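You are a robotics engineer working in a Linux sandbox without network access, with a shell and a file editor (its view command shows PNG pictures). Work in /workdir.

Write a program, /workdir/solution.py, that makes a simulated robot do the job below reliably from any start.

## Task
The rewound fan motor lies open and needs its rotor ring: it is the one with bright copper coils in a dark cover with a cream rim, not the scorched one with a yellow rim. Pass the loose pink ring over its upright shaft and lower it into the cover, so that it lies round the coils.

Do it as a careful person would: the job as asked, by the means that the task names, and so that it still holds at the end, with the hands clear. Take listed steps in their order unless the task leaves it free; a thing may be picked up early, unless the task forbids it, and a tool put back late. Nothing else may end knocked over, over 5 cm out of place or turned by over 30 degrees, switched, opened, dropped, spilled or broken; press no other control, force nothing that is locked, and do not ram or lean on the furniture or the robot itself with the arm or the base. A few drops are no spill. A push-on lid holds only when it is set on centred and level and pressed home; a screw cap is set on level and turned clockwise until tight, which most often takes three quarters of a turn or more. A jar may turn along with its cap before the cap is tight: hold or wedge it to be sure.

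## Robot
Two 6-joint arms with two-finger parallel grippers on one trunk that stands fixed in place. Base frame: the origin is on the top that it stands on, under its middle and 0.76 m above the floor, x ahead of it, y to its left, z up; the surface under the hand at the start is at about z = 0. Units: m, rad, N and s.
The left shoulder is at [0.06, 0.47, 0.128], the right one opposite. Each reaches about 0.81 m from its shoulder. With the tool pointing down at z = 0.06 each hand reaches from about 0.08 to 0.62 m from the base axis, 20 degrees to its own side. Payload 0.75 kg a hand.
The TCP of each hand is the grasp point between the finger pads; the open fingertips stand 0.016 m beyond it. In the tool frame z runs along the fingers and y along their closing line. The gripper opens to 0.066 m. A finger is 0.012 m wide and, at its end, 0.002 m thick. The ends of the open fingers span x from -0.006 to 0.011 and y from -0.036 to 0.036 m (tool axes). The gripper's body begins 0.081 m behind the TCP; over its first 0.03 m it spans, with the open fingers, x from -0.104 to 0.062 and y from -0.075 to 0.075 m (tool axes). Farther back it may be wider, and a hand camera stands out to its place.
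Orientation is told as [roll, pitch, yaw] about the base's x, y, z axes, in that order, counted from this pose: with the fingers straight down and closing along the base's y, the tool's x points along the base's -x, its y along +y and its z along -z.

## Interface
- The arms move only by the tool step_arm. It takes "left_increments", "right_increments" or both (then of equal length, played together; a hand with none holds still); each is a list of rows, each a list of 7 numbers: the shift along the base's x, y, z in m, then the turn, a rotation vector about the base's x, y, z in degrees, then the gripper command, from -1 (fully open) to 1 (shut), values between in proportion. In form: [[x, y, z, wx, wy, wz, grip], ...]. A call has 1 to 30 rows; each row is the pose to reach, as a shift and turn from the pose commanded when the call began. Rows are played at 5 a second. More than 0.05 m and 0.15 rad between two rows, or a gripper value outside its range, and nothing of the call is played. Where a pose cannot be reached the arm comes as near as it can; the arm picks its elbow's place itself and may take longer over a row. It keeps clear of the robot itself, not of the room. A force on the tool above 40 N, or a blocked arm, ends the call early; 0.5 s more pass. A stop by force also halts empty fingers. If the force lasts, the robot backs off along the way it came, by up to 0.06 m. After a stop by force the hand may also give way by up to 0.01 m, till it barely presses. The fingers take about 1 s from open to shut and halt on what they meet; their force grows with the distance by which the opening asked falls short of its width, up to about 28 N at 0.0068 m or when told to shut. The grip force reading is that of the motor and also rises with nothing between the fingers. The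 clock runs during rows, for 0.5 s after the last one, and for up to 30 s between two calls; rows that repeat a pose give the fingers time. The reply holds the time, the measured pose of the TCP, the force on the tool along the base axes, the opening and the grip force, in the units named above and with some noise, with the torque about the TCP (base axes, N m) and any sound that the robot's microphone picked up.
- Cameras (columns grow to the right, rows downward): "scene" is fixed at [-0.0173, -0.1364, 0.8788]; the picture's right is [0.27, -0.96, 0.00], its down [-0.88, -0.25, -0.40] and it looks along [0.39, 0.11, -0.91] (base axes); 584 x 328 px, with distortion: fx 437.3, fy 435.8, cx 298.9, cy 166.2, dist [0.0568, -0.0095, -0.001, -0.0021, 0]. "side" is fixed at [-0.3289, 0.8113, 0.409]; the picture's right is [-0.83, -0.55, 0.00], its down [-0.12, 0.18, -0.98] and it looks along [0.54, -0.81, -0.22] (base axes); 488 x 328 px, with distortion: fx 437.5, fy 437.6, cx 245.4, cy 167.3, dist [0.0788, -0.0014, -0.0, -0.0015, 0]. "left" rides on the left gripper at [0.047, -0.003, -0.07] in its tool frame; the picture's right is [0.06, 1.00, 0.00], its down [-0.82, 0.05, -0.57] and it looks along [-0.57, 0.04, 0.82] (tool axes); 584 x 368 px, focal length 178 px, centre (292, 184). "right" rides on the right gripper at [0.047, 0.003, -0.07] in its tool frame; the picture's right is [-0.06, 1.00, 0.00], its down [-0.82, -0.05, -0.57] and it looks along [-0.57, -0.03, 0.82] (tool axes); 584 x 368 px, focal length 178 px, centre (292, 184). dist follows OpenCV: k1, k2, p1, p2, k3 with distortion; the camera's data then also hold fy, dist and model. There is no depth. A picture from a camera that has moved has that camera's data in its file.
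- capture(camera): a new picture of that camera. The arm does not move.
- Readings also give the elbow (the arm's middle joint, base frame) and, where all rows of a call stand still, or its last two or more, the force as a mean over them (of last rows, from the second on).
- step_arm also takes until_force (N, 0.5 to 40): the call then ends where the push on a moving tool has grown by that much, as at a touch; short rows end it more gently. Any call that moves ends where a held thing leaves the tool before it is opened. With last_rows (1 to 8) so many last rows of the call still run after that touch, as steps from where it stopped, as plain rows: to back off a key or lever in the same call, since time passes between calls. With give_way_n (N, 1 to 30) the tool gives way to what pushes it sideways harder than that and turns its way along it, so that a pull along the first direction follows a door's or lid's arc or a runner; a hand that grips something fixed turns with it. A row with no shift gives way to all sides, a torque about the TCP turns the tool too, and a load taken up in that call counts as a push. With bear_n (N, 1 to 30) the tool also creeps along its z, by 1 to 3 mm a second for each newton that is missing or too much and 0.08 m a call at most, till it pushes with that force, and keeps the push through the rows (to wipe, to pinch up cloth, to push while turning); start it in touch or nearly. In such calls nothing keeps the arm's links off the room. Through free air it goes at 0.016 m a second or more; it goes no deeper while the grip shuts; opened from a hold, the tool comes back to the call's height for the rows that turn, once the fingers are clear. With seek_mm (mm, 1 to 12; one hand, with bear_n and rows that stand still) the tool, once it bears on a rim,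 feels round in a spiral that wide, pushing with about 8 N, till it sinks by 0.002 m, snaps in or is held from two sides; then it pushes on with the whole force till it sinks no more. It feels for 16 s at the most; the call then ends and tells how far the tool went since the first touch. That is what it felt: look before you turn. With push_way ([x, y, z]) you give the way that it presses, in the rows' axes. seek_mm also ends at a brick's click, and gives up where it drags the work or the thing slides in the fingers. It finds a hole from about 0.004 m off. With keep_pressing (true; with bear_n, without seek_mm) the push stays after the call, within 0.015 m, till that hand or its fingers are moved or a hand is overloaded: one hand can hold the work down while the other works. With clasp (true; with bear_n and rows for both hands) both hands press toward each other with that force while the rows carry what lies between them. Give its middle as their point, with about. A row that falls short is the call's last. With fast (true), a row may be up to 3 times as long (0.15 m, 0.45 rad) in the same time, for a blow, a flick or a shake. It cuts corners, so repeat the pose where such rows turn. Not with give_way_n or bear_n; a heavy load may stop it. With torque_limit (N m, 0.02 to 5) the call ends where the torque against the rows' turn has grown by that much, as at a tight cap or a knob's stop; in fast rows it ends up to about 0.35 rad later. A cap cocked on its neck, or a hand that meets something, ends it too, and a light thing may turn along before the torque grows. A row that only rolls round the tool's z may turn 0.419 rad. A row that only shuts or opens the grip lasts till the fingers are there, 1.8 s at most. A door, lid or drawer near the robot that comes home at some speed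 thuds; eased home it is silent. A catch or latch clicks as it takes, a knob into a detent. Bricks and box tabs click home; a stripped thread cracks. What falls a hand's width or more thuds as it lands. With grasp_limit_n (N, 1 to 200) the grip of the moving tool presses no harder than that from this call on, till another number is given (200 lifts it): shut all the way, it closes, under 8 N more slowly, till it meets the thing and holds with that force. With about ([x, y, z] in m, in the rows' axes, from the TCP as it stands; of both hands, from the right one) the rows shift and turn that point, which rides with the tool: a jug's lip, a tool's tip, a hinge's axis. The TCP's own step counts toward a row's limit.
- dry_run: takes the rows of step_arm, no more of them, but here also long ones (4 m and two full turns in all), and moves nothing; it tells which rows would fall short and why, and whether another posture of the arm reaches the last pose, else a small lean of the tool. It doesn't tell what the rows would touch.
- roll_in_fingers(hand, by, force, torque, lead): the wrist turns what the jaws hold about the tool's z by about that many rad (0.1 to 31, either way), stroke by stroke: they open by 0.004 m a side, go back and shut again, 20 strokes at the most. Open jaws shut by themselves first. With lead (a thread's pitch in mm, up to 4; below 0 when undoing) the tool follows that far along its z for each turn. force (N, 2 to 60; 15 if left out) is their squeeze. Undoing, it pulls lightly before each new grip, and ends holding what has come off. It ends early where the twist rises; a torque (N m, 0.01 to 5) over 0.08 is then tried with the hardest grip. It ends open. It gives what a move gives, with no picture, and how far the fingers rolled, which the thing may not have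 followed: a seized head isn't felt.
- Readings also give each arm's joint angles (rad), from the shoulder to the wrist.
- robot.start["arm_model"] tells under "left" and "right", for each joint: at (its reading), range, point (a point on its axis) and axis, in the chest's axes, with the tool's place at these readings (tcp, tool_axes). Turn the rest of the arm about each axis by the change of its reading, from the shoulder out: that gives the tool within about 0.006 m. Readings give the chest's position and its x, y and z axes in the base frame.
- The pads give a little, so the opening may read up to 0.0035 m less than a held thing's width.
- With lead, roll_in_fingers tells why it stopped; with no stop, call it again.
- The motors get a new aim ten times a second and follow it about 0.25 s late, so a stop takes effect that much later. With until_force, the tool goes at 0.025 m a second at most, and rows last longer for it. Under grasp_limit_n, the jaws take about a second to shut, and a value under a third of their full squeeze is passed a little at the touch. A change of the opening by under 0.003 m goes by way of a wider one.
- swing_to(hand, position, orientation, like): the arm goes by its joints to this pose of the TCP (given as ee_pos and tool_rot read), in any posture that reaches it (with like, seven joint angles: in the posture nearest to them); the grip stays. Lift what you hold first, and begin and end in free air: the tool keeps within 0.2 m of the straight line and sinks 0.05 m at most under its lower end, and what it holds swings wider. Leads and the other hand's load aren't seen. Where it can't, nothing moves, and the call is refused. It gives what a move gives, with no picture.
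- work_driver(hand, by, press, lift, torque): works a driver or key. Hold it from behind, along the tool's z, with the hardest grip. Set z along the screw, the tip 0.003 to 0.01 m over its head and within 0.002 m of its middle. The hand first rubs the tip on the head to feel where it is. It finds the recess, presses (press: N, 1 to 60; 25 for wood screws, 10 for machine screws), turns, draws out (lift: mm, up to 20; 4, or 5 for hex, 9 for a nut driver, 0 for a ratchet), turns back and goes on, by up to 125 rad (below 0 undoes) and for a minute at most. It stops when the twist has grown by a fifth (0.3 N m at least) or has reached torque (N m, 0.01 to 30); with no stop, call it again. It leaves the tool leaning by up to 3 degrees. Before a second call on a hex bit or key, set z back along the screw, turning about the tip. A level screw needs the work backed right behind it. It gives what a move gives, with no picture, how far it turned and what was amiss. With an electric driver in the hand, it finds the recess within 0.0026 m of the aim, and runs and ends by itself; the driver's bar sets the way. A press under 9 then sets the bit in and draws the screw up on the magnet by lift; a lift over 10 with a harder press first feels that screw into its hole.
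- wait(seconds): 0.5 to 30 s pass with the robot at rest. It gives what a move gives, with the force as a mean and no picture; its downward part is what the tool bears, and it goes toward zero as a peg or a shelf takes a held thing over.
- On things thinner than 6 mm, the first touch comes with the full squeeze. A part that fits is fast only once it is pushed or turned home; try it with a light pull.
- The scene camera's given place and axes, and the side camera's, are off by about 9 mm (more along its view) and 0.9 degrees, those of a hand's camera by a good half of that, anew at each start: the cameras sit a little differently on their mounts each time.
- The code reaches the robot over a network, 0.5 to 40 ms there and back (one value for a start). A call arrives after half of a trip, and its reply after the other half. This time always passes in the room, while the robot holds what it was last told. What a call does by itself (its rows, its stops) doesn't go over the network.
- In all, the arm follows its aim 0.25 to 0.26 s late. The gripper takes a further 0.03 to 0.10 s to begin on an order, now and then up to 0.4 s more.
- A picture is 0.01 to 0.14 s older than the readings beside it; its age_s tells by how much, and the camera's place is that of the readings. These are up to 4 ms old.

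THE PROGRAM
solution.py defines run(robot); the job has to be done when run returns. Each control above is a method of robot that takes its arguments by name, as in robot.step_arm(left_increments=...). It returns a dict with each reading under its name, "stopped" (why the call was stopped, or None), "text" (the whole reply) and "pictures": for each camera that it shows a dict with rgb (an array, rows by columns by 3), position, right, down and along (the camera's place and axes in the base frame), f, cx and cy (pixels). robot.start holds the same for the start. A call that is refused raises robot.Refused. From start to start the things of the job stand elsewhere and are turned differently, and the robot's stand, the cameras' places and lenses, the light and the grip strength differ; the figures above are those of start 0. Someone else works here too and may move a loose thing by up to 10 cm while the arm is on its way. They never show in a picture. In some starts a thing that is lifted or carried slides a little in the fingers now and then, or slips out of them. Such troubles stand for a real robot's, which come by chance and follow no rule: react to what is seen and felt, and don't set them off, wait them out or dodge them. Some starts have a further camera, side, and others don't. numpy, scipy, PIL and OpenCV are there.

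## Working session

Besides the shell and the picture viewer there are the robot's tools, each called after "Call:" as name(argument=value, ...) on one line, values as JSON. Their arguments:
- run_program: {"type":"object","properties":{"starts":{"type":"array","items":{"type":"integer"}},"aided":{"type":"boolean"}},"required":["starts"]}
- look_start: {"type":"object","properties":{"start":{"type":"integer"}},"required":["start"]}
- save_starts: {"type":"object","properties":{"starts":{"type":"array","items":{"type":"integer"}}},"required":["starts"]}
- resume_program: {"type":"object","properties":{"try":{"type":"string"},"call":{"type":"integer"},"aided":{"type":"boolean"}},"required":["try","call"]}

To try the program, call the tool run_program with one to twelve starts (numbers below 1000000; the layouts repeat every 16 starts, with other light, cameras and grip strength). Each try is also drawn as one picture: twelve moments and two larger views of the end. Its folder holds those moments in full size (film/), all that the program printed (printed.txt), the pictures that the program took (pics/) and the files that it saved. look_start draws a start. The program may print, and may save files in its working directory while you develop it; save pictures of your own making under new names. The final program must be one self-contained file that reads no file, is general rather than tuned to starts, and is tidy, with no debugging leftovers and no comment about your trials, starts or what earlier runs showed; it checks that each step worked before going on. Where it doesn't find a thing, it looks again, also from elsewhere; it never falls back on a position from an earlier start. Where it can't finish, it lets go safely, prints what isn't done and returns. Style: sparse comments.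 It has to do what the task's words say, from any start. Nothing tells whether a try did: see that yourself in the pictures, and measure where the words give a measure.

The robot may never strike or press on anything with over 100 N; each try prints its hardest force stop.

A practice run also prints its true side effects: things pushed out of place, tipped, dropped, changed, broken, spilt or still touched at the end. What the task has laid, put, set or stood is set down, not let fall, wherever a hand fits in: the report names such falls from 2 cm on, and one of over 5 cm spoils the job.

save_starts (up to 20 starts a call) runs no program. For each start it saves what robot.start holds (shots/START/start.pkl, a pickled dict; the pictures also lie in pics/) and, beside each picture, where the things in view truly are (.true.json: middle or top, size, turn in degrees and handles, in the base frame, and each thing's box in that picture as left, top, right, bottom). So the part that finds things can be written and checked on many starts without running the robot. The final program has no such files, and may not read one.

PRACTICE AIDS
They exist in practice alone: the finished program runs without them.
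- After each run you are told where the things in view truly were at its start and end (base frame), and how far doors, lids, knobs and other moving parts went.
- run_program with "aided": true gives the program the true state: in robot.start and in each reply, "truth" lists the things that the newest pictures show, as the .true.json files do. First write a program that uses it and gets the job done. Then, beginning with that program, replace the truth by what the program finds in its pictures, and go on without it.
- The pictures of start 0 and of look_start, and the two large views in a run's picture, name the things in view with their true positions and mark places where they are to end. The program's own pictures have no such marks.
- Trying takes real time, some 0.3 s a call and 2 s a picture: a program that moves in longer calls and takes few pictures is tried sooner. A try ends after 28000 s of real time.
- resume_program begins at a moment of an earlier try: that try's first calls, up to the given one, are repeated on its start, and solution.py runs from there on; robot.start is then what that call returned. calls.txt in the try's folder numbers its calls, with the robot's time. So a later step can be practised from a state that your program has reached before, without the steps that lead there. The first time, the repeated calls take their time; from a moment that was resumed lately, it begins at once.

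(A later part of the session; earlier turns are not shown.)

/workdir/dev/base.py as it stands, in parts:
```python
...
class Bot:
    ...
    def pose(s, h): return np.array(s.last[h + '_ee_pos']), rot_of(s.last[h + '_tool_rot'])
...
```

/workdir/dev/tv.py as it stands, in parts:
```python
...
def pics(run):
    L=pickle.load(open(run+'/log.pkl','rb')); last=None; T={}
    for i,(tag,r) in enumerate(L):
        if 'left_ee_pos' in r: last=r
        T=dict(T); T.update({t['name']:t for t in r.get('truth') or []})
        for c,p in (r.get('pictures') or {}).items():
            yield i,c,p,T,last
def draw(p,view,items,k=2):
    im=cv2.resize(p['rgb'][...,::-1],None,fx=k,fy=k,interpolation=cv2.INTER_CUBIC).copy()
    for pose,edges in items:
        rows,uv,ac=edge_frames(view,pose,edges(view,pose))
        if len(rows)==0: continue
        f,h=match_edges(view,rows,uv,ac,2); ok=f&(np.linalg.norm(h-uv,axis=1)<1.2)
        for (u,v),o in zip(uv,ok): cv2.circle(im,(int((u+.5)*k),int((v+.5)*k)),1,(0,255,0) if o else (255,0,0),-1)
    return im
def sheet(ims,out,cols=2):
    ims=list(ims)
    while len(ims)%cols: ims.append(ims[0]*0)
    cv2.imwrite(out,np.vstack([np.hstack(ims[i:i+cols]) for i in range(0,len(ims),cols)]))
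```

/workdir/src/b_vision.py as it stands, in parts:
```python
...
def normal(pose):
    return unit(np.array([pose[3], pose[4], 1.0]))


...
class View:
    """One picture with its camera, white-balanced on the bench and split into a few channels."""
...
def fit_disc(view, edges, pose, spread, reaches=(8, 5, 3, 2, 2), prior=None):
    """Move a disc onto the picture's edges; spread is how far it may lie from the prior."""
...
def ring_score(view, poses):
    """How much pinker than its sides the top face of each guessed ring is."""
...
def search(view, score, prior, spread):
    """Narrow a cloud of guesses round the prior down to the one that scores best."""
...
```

```bash
cd /workdir; cat dev/base.py dev/two.py dev/e14.py dev/tv.py dev/t1.py
```

```text
import pickle, time
import numpy as np, cv2
from scipy.spatial.transform import Rotation as Rot
np.set_printoptions(precision=4, suppress=True, linewidth=200)
R0 = np.diag([-1.0, 1.0, -1.0])
def rot_of(rpy): return Rot.from_euler('xyz', rpy).as_matrix() @ R0
def rpy_of(R): return Rot.from_matrix(R @ R0).as_euler('xyz')
LOG = []
class Bot:
    def __init__(s, robot):
        s.r = robot; s.last = robot.start; s.grip = {'left': -1.0, 'right': -1.0}; s.truth = {}
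        s.note(robot.start, 'start')
    def note(s, rep, tag=''):
        if 'left_ee_pos' in rep: s.last = rep
        for t in rep.get('truth') or []:
            if isinstance(t, dict): s.truth[t['name']] = t
        LOG.append((tag, {k: v for k, v in rep.items()}))
        return rep
    def pose(s, h): return np.array(s.last[h + '_ee_pos']), rot_of(s.last[h + '_tool_rot'])
    def rel(s, h, d, w=(0, 0, 0), step=0.035, hold=0, grip=None, tag='', **kw):
        d = np.array(d, float); w = np.array(w, float)
        if grip is not None: s.grip[h] = grip
        n = int(max(1, np.ceil(np.linalg.norm(d) / step), np.ceil(np.linalg.norm(w) / 0.12)))
        rows = [[*(d * k / n), *np.degrees(w * k / n), s.grip[h]] for k in range(1, n + 1)]
        rows += [rows[-1]] * hold
        rows = [[float(x) for x in r] for r in rows]
        return s.note(s.r.step_arm(**{h + '_increments': rows}, **kw), tag)
    def goto(s, h, p, R, it=1, **kw):
        for _ in range(it):
            p0, R1 = s.pose(h)
            rep = s.rel(h, np.array(p) - p0, Rot.from_matrix(R @ R1.T).as_rotvec(), **kw)
        return rep
    def show(s, h, tag=''):
        l = s.last
        print(tag, h, 't', l['clock'], 'p', l[h + '_ee_pos'], 'r', np.degrees(l[h + '_tool_rot']).round(1), 'F', l[h + '_ft_force'], 'T', l[h + '_wrist_torque'], 'o', l[h + '_opening'], l[h + '_finger_force'], l['stopped'])
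    def cap(s, c, tag=''):
        return s.note(s.r.capture(camera=c), tag or 'cap ' + c)
    def T(s, n='old fan rotor ring'):
        return s.truth[n]
def save():
    pickle.dump(LOG, open('log.pkl', 'wb'))
CAM_P = np.array([0.047, 0, -0.07])
def look_pose(eye, target, ):
    """tool pose with the camera at eye looking at target"""
    a = np.array(target, float) - eye
    yaw = np.arctan2(a[1], a[0]); dep = np.arctan2(np.hypot(a[0], a[1]), -a[2])
    R = rot_of([0, -(dep - np.radians(34.7)), yaw])
    return np.array(eye) - R @ CAM_P, R
def grip_pose(h, c, az, roll, z):
    e = np.array([np.cos(az), np.sin(az), 0]); t = np.cross([0, 0, 1], e)
    yaw = az - np.pi / 2 if h == 'left' else az + np.pi / 2
    R = Rot.from_rotvec(t * roll).as_matrix() @ rot_of([0, 0, yaw])
    p = np.array([c[0], c[1], z]) + 0.075 * e
    return p, R
def both(b, D, step=0.03, grip=None, hold=0, **kw):
    n = int(max(1, *[max(np.ceil(np.linalg.norm(d) / step), np.ceil(np.linalg.norm(w) / 0.12)) for d, w in D.values()]))
    a = {}
    for h, (d, w) in D.items():
        if grip is not None: b.grip[h] = grip
        rows = [[float(x) for x in (*(np.array(d) * k / n), *np.degrees(np.array(w) * k / n), b.grip[h])] for k in range(1, n + 1)]
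        a[h + '_increments'] = rows + [rows[-1]] * hold
    r = b.note(b.r.step_arm(**a, **kw))
    if r['stopped']: print('   stop', r['stopped'][:80], r['left_ee_pos'], r['right_ee_pos'])
    for k in r:
        if 'out of reach' in k: print('   ', k, r[k]); raise SystemExit
    return r
def go2(b, P, it=1, **kw):
    for _ in range(it):
        r = both(b, {h: (p - b.pose(h)[0], Rot.from_matrix(R @ b.pose(h)[1].T).as_rotvec()) for h, (p, R) in P.items()}, **kw)
    return r
def run(robot):
    b = Bot(robot); H = ('left', 'right'); Z = np.zeros(3)
    M = np.array(b.T('rewound fan bottom cover')['centre'])
    def rep(tag, cam='right'):
        b.cap(cam, tag); t = b.T(); l = b.last
        print('%s %s t%d p%s F%s' % (tag, t['centre'], t['tilt'], l['right_ee_pos'], np.round(l['right_ft_force'])))
    def mv(d, step=0.01): return both(b, {h: (d, Z) for h in H}, step=step)
    def tow(S):
        b.cap('scene'); c = np.array(b.T()['centre']); u = np.r_[S - c[:2], 0]; u /= np.linalg.norm(u)
        R = rot_of([0, 0, 0])
        p = c + 0.035 * u; p[2] = 0.08
        b.goto('right', p, R, it=2, grip=1); p[2] = 0.024; b.goto('right', p, R, it=2, step=0.015); rep('in')
        e = np.r_[S, 0.024] + 0.062 * u
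        b.goto('right', e, R, it=2, step=0.01); rep('towed'); print('target', S)
        b.rel('right', -0.02 * u); b.rel('right', [0, 0, 0.07]); rep('out')
    try:
        b.goto('left', [0.25, 0.3, 0.28], rot_of([0, 0, 0]))
        tow(M[:2] + [-0.129, -0.184])
        AZ = {'left': np.radians(90), 'right': np.radians(-90)}; roll = np.radians(15)
        def P(z): return {h: grip_pose(h, b.T()['centre'], AZ[h], roll, z) for h in H}
        go2(b, {'left': (P(0.2)['left'][0] + [0, 0.06, 0.04], P(0.2)['left'][1]), 'right': P(0.12)['right']}, grip=0.0)
        go2(b, P(0.07), it=2, grip=0.0); b.cap('right'); b.cap('left'); go2(b, P(0.02), it=2, step=0.01)
        both(b, {h: (Z, Z) for h in H}, grip=1, hold=4); rep('shut')
        mv([0, 0, 0.1]); rep('up')
        both(b, {h: (Z, Z) for h in H}, grip=0, hold=4); rep('dropped')
        b.goto('left', [0.2, 0.1, 0.26], rot_of([0, 0, 0]))
        tow(M[:2] + [-0.11, -0.3])
    finally:
        save()
import sys,pickle,numpy as np,cv2,glob,time
exec(''.join(open(f'/workdir/src/{n}.py').read() for n in ('a_head','b_vision')))
np.set_printoptions(precision=1,suppress=True,linewidth=200)
def pics(run):
    L=pickle.load(open(run+'/log.pkl','rb')); last=None; T={}
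    for i,(tag,r) in enumerate(L):
        if 'left_ee_pos' in r: last=r
        T=dict(T); T.update({t['name']:t for t in r.get('truth') or []})
        for c,p in (r.get('pictures') or {}).items():
            yield i,c,p,T,last
def draw(p,view,items,k=2):
    im=cv2.resize(p['rgb'][...,::-1],None,fx=k,fy=k,interpolation=cv2.INTER_CUBIC).copy()
    for pose,edges in items:
        rows,uv,ac=edge_frames(view,pose,edges(view,pose))
        if len(rows)==0: continue
        f,h=match_edges(view,rows,uv,ac,2); ok=f&(np.linalg.norm(h-uv,axis=1)<1.2)
        for (u,v),o in zip(uv,ok): cv2.circle(im,(int((u+.5)*k),int((v+.5)*k)),1,(0,255,0) if o else (255,0,0),-1)
    return im
def sheet(ims,out,cols=2):
    ims=list(ims)
    while len(ims)%cols: ims.append(ims[0]*0)
    cv2.imwrite(out,np.vstack([np.hstack(ims[i:i+cols]) for i in range(0,len(ims),cols)]))
exec(open('/workdir/dev/tv.py').read())
ims=[]; out=[]
for i,c,p,T,last in pics(sys.argv[1]):
    if c not in HANDS or i<int(sys.argv[2]) or i>int(sys.argv[3]): continue
    v=View(p,last[c+'_opening']); t=T['old fan rotor ring']; m=T['rewound fan bottom cover']['centre']; t0=time.time()
    r=locate_ring(v,np.r_[np.array(t['centre'])+[0,0,.005],0,0],[.01,.01,.01,.08,.08]); t1=time.time()
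    mo=locate_motor(v,np.r_[m[:2],FLANGE_Z-.005,0,0],[.01,.01,.008,.04,.04],r.pose); t2=time.time()
    n=normal(mo.pose); d=r.pose[:3]-0.01225*normal(r.pose)-mo.pose[:3]; h=d@n; d=d-h*n
    tr=np.array(t['centre'])-[m[0],m[1],FLANGE_Z]; e=np.r_[d[:2],h]*1e3-tr*1e3; out.append([c=='left',*e])
    print(i,c[0],'true',tr*1e3,t['tilt'],'err',e,'tilt %.1f'%np.degrees(np.arccos(n@normal(r.pose))),'ring %.2f %d'%(r.support,r.count),'motor %.2f %d'%(mo.support,mo.count),(mo.pose[:3]-[m[0],m[1],FLANGE_Z])*1e3,np.degrees(mo.pose[3:]),'%.1f %.1f'%(t1-t0,t2-t1))
    ims.append(draw(p,v,[(r.pose,ring_edges),(mo.pose,partial(motor_edges,ring=r.pose))])[:460])
sheet(ims[::max(1,len(ims)//6)|1][:6],'dev/m.png')
out=np.array(out)
for k in (0,1): print(k,np.median(out[out[:,0]==k,1:],0))
```

```bash
cd /workdir; export OMP_NUM_THREADS=1 OPENBLAS_NUM_THREADS=1; python dev/t1.py runs/015_start2 0 30 | head -30; ls runs/015_start2 shots/0; cat shots/0/pics/*scene*.true.json | head -c 2500
```

```text
0 r true [   6. -207.  -24.] 0 err [1.7 0.1 1.2] tilt 2.1 ring 0.81 152 motor 0.79 130 [ -1.9  -6.  -11.3] [1.8 2.6] 0.6 0.7
0 l true [   6. -207.  -24.] 0 err [-4.1  3.7  6.1] tilt 0.4 ring 0.79 203 motor 0.83 223 [  9.9   0.3 -12.8] [-1.9 -0.4] 0.6 0.5
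2 r true [   6. -207.  -24.] 0 err [ 1.1 -1.9  2.4] tilt 0.4 ring 0.74 212 motor 0.71 147 [ -6.7  -4.2 -14.4] [0.4 2.7] 0.7 0.6
5 r true [   6. -207.  -24.] 0 err [-13.3  -5.4  -5.2] tilt 3.0 ring 0.75 395 motor 0.21 43 [ 7.1  5.1 -8. ] [-2.   2.6] 0.7 0.7
10 r true [   5. -205.  -24.] 0 err [-6.1 -0.3  0.1] tilt 2.0 ring 0.62 321 motor 0.20 7 [ 0.2  0.4 -3.4] [0.1 0. ] 0.7 0.5
14 r true [   2. -125.  141.] 4 err [ 1.9 -3.8  3.3] tilt 4.0 ring 0.66 366 motor 0.74 156 [ -4.   -2.6 -14.3] [0.1 2.4] 0.7 0.5
16 r true [  1.   1. 145.] 3 err [-0.6 -2.   5.1] tilt 3.8 ring 0.62 344 motor 0.91 191 [ -0.6  -4.1 -12.3] [0.2 2.2] 0.8 0.5
18 r true [  1.   1. 145.] 3 err [-0.7 -1.   4.8] tilt 3.7 ring 0.61 337 motor 0.88 188 [ -0.6  -4.7 -12.1] [0.3 2.2] 0.8 0.5
19 l true [  1.   1. 145.] 3 err [-1.8  6.8 -4.7] tilt 8.0 ring 0.22 123 motor 0.87 178 [10.2 -2.2 -8.2] [-1.8 -0.4] 0.9 0.6
22 r true [-1.  3. 85.] 1 err [-0.6 -2.1  4.3] tilt 1.1 ring 0.58 308 motor 0.81 199 [ -1.3  -2.4 -11.1] [0.2 2.2] 0.7 0.5
24 r true [ 1.  0. 39.] 1 err [-0.1 -1.8  3.6] tilt 0.8 ring 0.53 276 motor 0.72 170 [ -1.9  -0.8 -10.2] [0.2 2.1] 0.7 0.6
25 l true [ 1.  0. 39.] 1 err [  4.4   2.  -17.8] tilt 3.9 ring 0.15 93 motor 0.80 89 [ 4.4 -4.1 -7.2] [-0.5  0.2] 0.8 0.6
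27 r true [ 1.  0. 39.] 1 err [ 0.1 -1.8  2.8] tilt 1.0 ring 0.52 273 motor 0.70 162 [ -2.2  -0.9 -10. ] [0.2 2.1] 0.7 0.7
28 l true [ 1.  0. 39.] 1 err [  4.9  -1.6 -18.8] tilt 6.8 ring 0.18 118 motor 0.82 97 [ 4.3 -4.  -5.6] [-1.1  0.6] 0.8 0.6
30 r true [ 2.  1. 37.] 1 err [-0.6 -2.6  3.5] tilt 0.9 ring 0.54 284 motor 0.70 160 [-2.  -0.7 -9.8] [0.2 2.1] 0.7 0.6
0 [-0.6 -1.9  3.3]
1 [  1.3   2.8 -11.2]
runs/015_start2:
calls.txt
film
film.png
log.pkl
pics
printed.txt
solution.py

shots/0:
pics
start.pkl
{"time_s": 0.0, "things": [{"name": "old fan rotor ring", "centre": [0.351, -0.204, 0.012], "size": [0.162, 0.162, 0.025], "yaw": 89.0, "tilt": 0, "foot_top_z": [0.0, 0.025], "box": [342, 143, 421, 218]}, {"name": "rewound fan bottom cover", "centre": [0.34, 0.02, 0.018], "size": [0.2, 0.2, 0.036], "yaw": 90.0, "tilt": 0, "foot_top_z": [0.0, 0.036], "box": [229, 113, 324, 199]}, {"name": "rewound fan stator", "centre": [0.34, 0.02, 0.077], "size": [0.135, 0.135, 0.145], "yaw": 90.0, "tilt": 0, "foot_top_z": [0.005, 0.15], "box": [244, 124, 309, 186]}, {"name": "plastic tub", "centre": [0.35, -0.41, 0.043], "size": [0.108, 0.105, 0.087], "yaw": 90.0, "tilt": 0, "foot_top_z": [0.0, 0.087], "box": [456, 167, 526, 229]}, {"name": "thin screwdriver", "centre": [0.471, 0.076, 0.006], "size": [0.153, 0.013, 0.013], "yaw": -143.0, "tilt": 0, "foot_top_z": [0.0, 0.013], "box": [263, 87, 275, 113]}, {"name": "hexagonal pot", "centre": [0.493, 0.165, 0.02], "size": [0.108, 0.094, 0.04], "yaw": 96.0, "tilt": 0, "foot_top_z": [0.0, 0.04], "box": [214, 68, 252, 106]}, {"name": "slot insulating paper", "centre": [0.5, -0.212, 0.0], "corners": [[0.454, -0.197, 0.0], [0.495, -0.26, 0.0], [0.546, -0.227, 0.0], [0.505, -0.164, 0.0]], "top_z": 0.001, "box": [377, 111, 401, 139]}, {"name":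 "grey fan top cover", "centre": [0.308, 0.322, 0.073], "size": [0.18, 0.18, 0.043], "yaw": 130.0, "tilt": 0, "foot_top_z": [0.052, 0.095], "box": [87, 90, 177, 168]}, {"name": "combination pliers handle", "centre": [0.42, 0.257, 0.007], "moves": "turns", "axis": [0.0, 0.0, -1.0], "pivot": [0.374, 0.236, 0.006], "now": 0.0, "shut_open": [0.0, 32.0], "box": [179, 76, 194, 139]}, {"name": "leather wallet", "centre": [0.528, -0.312, 0.014], "size": [0.097, 0.112, 0.029], "yaw": 76.0, "tilt": 0, "foot_top_z": [0.0, 0.029], "box": [414, 103, 460, 151]}, {"name": "combination pliers", "centre": [0.401, 0.264, 0.007], "size": [0.16, 0.036, 0.017], "yaw": -144.0, "tilt": 0, "foot_top_z": [-0.001, 0.015], "box": [165, 80, 196, 139]}, {"name": "grey fan stator", "centre": [0.308, 0.322, 0.093], "size": [0.124, 0.124, 0.145], "yaw": 130.0, "tilt": 0, "foot_top_z": [0.021, 0.166], "box": [107, 96, 130, 124]}, {"name": "grey fan bottom cover", "centre": [0.308, 0.322, 0.034], "size": [0.184, 0.184, 0.036], "yaw": 130.0, "tilt": 0, "foot_top_z": [0.016, 0.052], "box": [91, 104, 179, 170]}, {"name": "short screwdriver", "centre": [0.474, 0.252, 0.01], "size": [0.123, 0.02, 0.02], "yaw": -128.0, "tilt": 0, "
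```

View /workdir/start0/pics/000_scene.png

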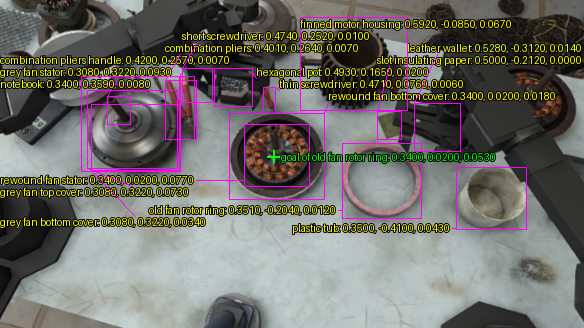

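```bash
cd /workdir; export OMP_NUM_THREADS=1 OPENBLAS_NUM_THREADS=1; cat > dev/t4.py <<'E'
exec(open('/workdir/dev/tv.py').read())
ims=[]
for run,idx in (('runs/015_start2',(19,25,24)),):
  for i,c,p,T,last in pics(run):
    if i in idx and c in HANDS:
        v=View(p,last[c+'_opening'])
        r,g,b=np.moveaxis(v.rgb,2,0)
        g3=lambda x: np.repeat(np.clip(x,0,255).astype(np.uint8)[...,None],3,2)
        ims+= [p['rgb'][...,::-1], g3(v.pink/0.3*255), g3(128+(b-g)*1000)]
sheet(ims,'dev/m.png',3)
E
python dev/t4.py
```

```text
(no output)
```

View /workdir/dev/m.png

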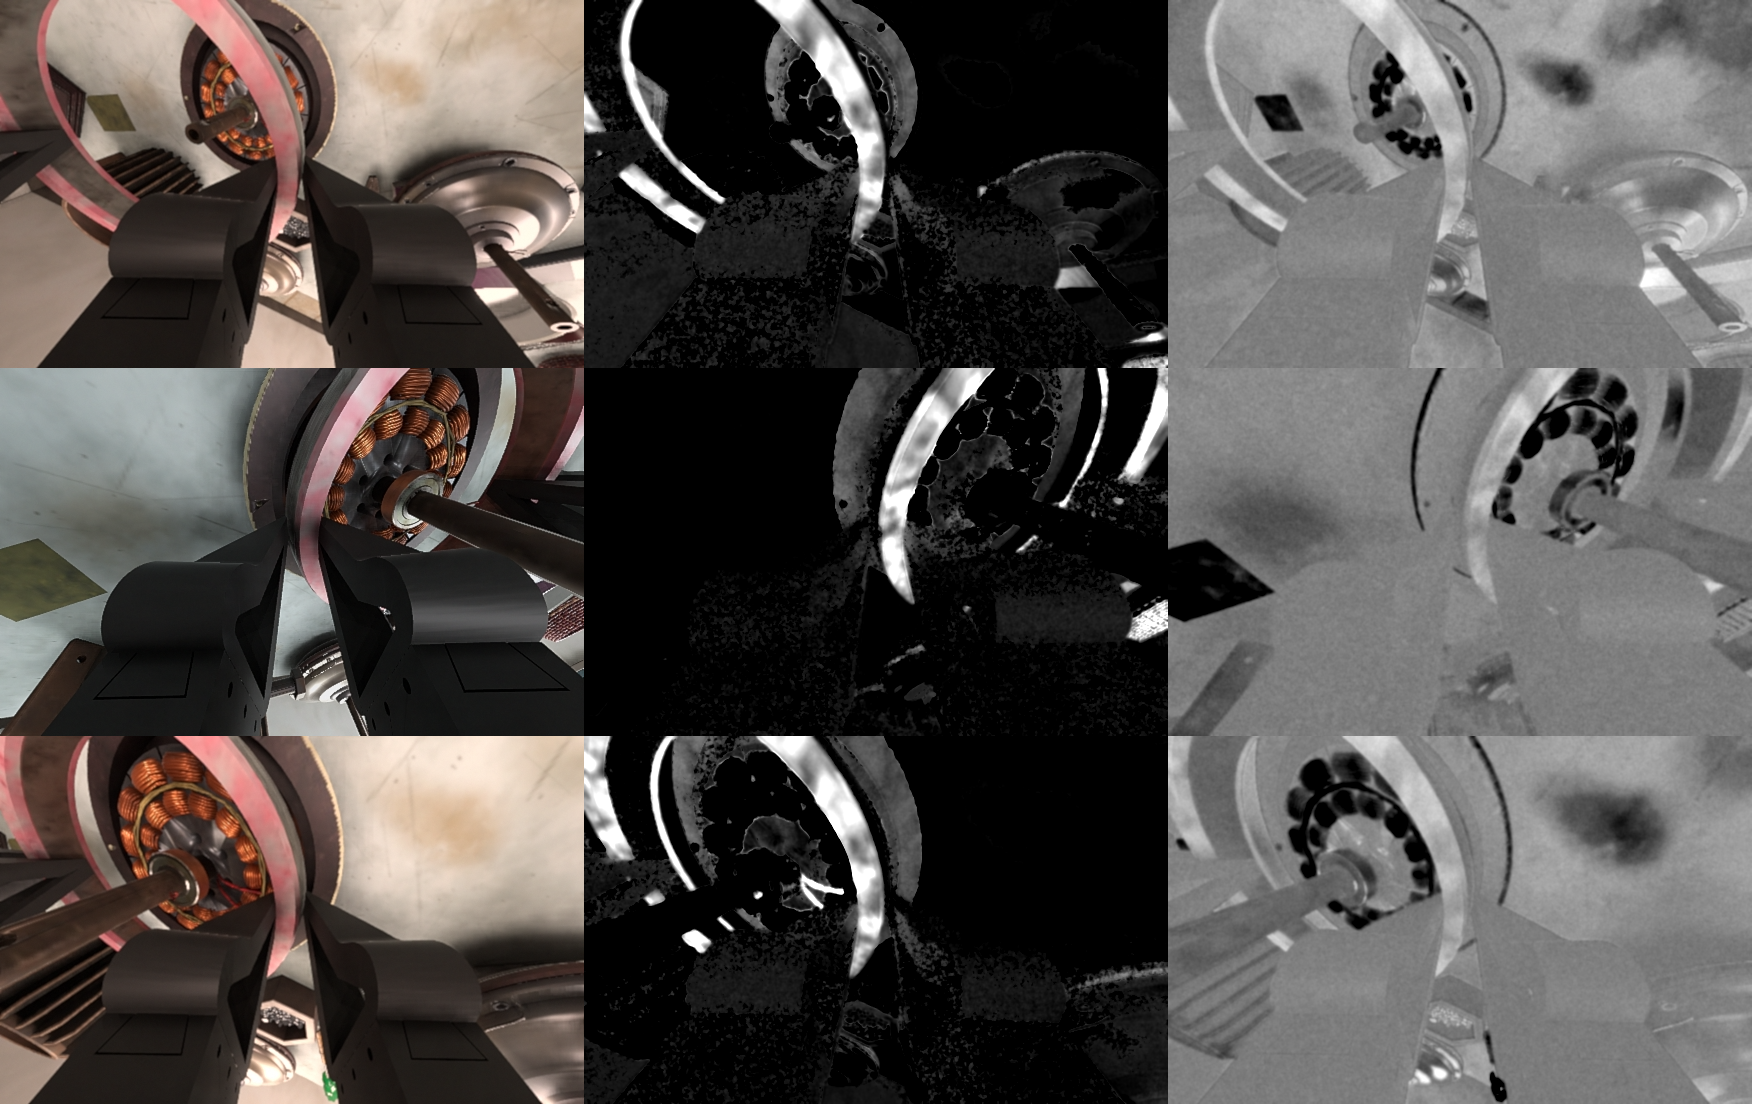

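```bash
cd /workdir; export OMP_NUM_THREADS=1 OPENBLAS_NUM_THREADS=1; cat > dev/t4.py <<'E'
exec(open('/workdir/dev/tv.py').read())
ims=[]
for run,idx in (('runs/015_start2',(19,25)),):
  for i,c,p,T,last in pics(run):
    if i in idx and c in HANDS:
        v=View(p,last[c+'_opening']); t=T['old fan rotor ring']
        prior=np.r_[np.array(t['centre'])+[0,0,.005],0,0]; sp=np.array([.01,.01,.01,.08,.08])
        s=search(v,ring_score,prior,sp)
        f=fit_disc(v,ring_edges,s,sp,prior=prior)
        print(i,(s-prior)*1e3,ring_score(v,s[None]),(f.pose-prior)*1e3,f.support,ring_score(v,f.pose[None]))
        ims+=[draw(p,v,[(s,ring_edges)])[:460],draw(p,v,[(f.pose,ring_edges)])[:460]]
        rng=np.random.default_rng(1); res=[]
        for k in range(20):
            g=prior+sp*rng.normal(size=5); f=fit_disc(v,ring_edges,g,sp,prior=prior,reaches=(20,12,8,5,3,2)); res.append((f.count,f))
        res.sort(key=lambda x:-x[0]); print([r[0] for r in res]); f=res[0][1]; print((f.pose-prior)*1e3,f.support,ring_score(v,f.pose[None]))
        ims+=[draw(p,v,[(f.pose,ring_edges)])[:460]]
sheet([ims[k] for k in (0,3,1,4,2,5)],'dev/m.png',2)
E
python dev/t4.py
```

```text
19 [ 10.3  -2.7 -21.   10.4  20.6] [0.4] [   4.3    2.    -5.8   22.4 -136.7] 0.22404371584699453 [0.2]
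[149, 145, 141, 138, 136, 110, 110, 105, 95, 94, 92, 90, 89, 87, 87, 75, 73, 66, 48, 45]
[  2.6   0.4   5.4 -28.1  28.3] 0.3706467661691542 [0.1]
25 [ 10.2  -7.1 -22.4   3.8 -13.9] [0.4] [  8.6  -2.8 -17.7   1.2 -63.7] 0.14508580343213728 [0.3]
[237, 234, 229, 228, 228, 195, 181, 180, 168, 146, 143, 131, 126, 115, 112, 103, 95, 85, 62, 60]
[ 1.6 -2.1  4.1 -9.6 -1.7] 0.4463276836158192 [0.1]
```

View /workdir/dev/m.png

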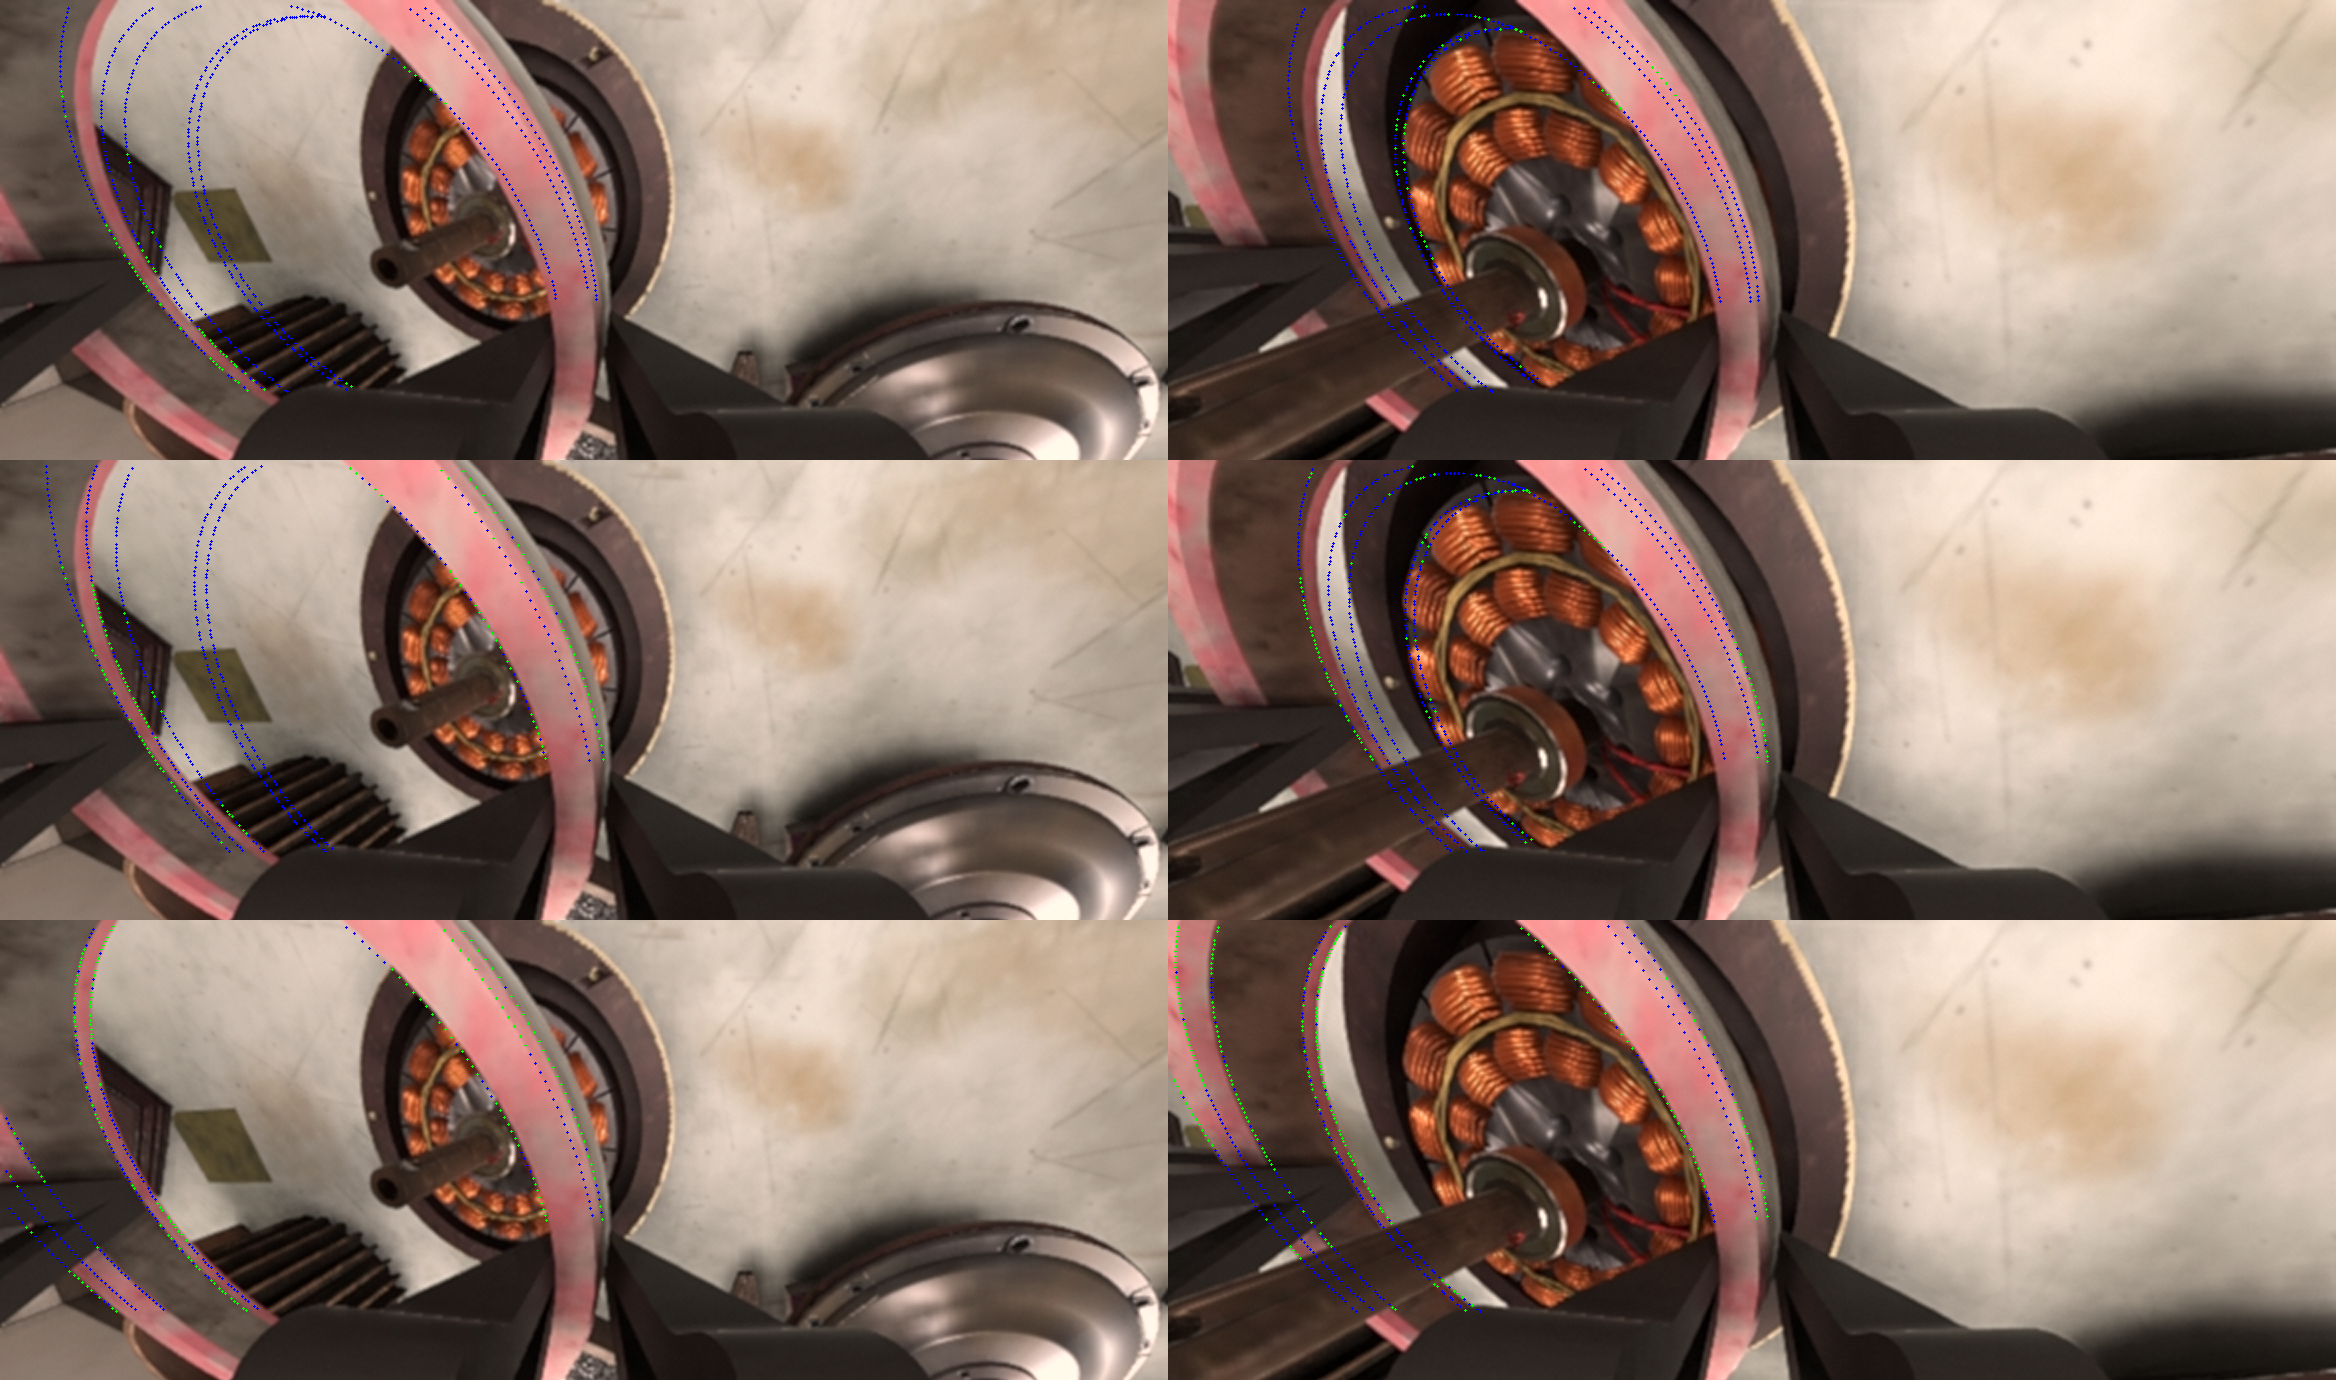

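```bash
cd /workdir; tail -n 32 runs/013_start9/printed.txt | cut -c1-230; echo; head -n 45 runs/015_start2/printed.txt | cut -c1-230; python - <<'E'
import pickle,json
s=pickle.load(open('shots/0/start.pkl','rb'))
print(json.dumps(s['arm_model']['right'])); print([k for k in s])
E
```

```text
shut [ -69. -242.   12.] t0 z16/29 o14.6/13.7 F[-2.  3. 13.]/[-2. -7. 34.]
up [ -69. -181.  176.] t5 z173/200 o10.8/13.7 F[  3. -18.  -1.]/[ -7. -17.  -7.]
over [  2.   4. 182.] t2 z186/201 o12.2/13.0 F[  9. -12.  -3.]/[-14. -25.  -8.]
over [  0.   3. 175.] t5 z186/187 o14.1/11.9 F[ 5. -3. -7.]/[14. 18. 10.]
mid [ -2.   1. 117.] t12 z139/120 o17.1/10.8 F[2. 1. 3.]/[13. 17.  5.]
low [-1. -2. 88.] t11 z109/92 o16.6/10.7 F[1. 1. 3.]/[ 7. 10.  2.]
low [-1. -2. 87.] t10 z107/93 o16.2/11.1 F[ 1. -0.  3.]/[-10. -17.  -6.]
low [ 0.  1. 88.] t7 z105/97 o14.8/11.7 F[ 3. -4.  1.]/[-12. -19.  -6.]
dn [ 0.  2. 86.] t6 z102/96 o14.7/11.8 F[ 2. -1.  3.]/[-5. -7.  2.]
dn [ 1.  2. 83.] t6 z98/94 o14.6/11.4 F[ 1. -0.  4.]/[1. 1. 5.]
dn [ 1.  2. 78.] t5 z93/90 o14.6/11.4 F[ 0. -1.  3.]/[2. 2. 5.]
dn [ 1.  2. 73.] t5 z87/84 o14.5/11.4 F[1. 0. 4.]/[1. 0. 5.]
dn [ 2.  2. 67.] t5 z82/79 o14.4/11.4 F[1. 1. 4.]/[2. 0. 5.]
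dn [ 2.  2. 62.] t5 z77/74 o14.4/11.4 F[ 2. -1.  4.]/[2. 3. 6.]
dn [ 2.  2. 58.] t5 z72/70 o14.4/11.4 F[ 3. -0.  3.]/[2. 0. 6.]
dn [ 2.  3. 52.] t5 z67/65 o14.4/11.5 F[2. 1. 3.]/[3. 0. 5.]
dn [ 2.  2. 48.] t5 z62/60 o14.1/11.5 F[1. 0. 3.]/[2. 1. 6.]
open [ 1.  2. 32.] t0 z62/60 o18.2/17.5 F[1. 0. 2.]/[-6. -7. -2.]
clear [ 1.  2. 32.] t0 z110/93 o18.2/17.5 F[ 0.  1. -9.]/[-1. -0. -7.]

shut [   5. -205.   12.] t0 z18/18 o12.8/13.1 F[-6. 16.  4.]/[ 1. -2.  5.]
up [   2. -125.  177.] t4 z178/187 o10.3/14.1 F[  3. -12.  -0.]/[ -9. -13. -12.]
over [  1.   1. 181.] t3 z183/189 o10.4/14.4 F[  7. -13.   1.]/[-11. -20. -10.]
over [  1.   1. 181.] t3 z183/189 o10.5/14.3 F[  7. -13.   0.]/[-1. -5. -2.]
mid [ -1.   3. 121.] t1 z127/125 o12.8/13.0 F[ 0. -2.  2.]/[3. 2. 5.]
(3, 0) [ 2.  1. 73.] t1 Fz-5/-3 | [ 5.  1. 65.] t1 Fz4/5 | [ 6.  1. 56.] t1 Fz15/6 | [ 6.  1. 53.] t4 Fz27/16
(5, 0) [ 6.  0. 76.] t6 Fz-11/-10 | [ 9.  0. 74.] t5 Fz0/0 | [10.  0. 69.] t5 Fz2/3 | [10. -1. 60.] t5 Fz4/3
(-3, 0) [-4.  0. 76.] t6 Fz-6/-3 | [-3.  0. 71.] t5 Fz-0/-1 | [-2.  0. 66.] t5 Fz2/3 | [-2.  0. 59.] t4 Fz6/10
(-5, 0) [-5.  0. 77.] t5 Fz-10/-8 | [-1. -1. 75.] t5 Fz0/1 | [-1. -1. 70.] t5 Fz3/3 | [ 0. -2. 61.] t4 Fz4/3
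(0, 4) [ 2.  5. 79.] t4 Fz-2/-0 | [ 3.  7. 73.] t4 Fz1/5 | [ 3.  7. 63.] t4 Fz3/5 | [ 3.  8. 55.] t4 Fz6/15
(0, -4) [ 1. -6. 79.] t6 Fz1/1 | [ 2. -7. 72.] t6 Fz4/2 | [ 3. -8. 62.] t5 Fz4/2 | [ 3. -8. 55.] t4 Fz14/7
(0, 7) [ 0.  9. 78.] t3 Fz-1/1 | [ 1. 10. 72.] t3 Fz-0/5 | [ 1. 10. 63.] t3 Fz4/14 | [ 2. 12. 58.] t5 Fz5/22
{"at": [0.67317, -0.02077, 0.0, 1.61478, -0.00105, 1.55893, 0.67143], "range": [[-3.05433, 3.05433], [-1.81514, 1.22173], [0.0, 0.0], [0.03491, 3.10669], [-3.05433, 3.05433], [-1.8326, 2.19911], [-3.05433, 3.05433]], "point": [[0.06, -0.47, -0.048], [0.06, -0.47, 0.0], [0.06, -0.47, 0.0], [0.1017, -0.4368, 0.3012], [0.258, -0.3121, 0.2966], [0.3362, -0.2497, 0.2942], [0.3353, -0.2506, 0.1895]], "axis": [[0.0, 0.0, 1.0], [-0.6235, 0.7818, 0.0], [0.0, 0.0, 0.0], [-0.6235, 0.7818, 0.0], [0.7816, 0.6234, -0.0232], [-0.6235, 0.7818, -0.0011], [-0.0081, -0.0079, -0.9999]], "slides": [false, false, false, false, false, false, false], "tcp": [0.3346, -0.2513, 0.0945], "tool_axes": [[-1.0, -0.001, 0.0073], [-0.0011, 1.0, -0.0079], [-0.0073, -0.0079, -0.9999]]}
['stopped', 'text', 'clock', 'left_ee_pos', 'left_tool_rot', 'left_ft_force', 'left_wrist_torque', 'left_opening', 'left_finger_force', 'left_joint angles', 'left_elbow', 'right_ee_pos', 'right_tool_rot', 'right_ft_force', 'right_wrist_torque', 'right_opening', 'right_finger_force', 'right_joint angles', 'right_elbow', 'chest position', 'chest axes', 'pictures', 'arm_model']
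```

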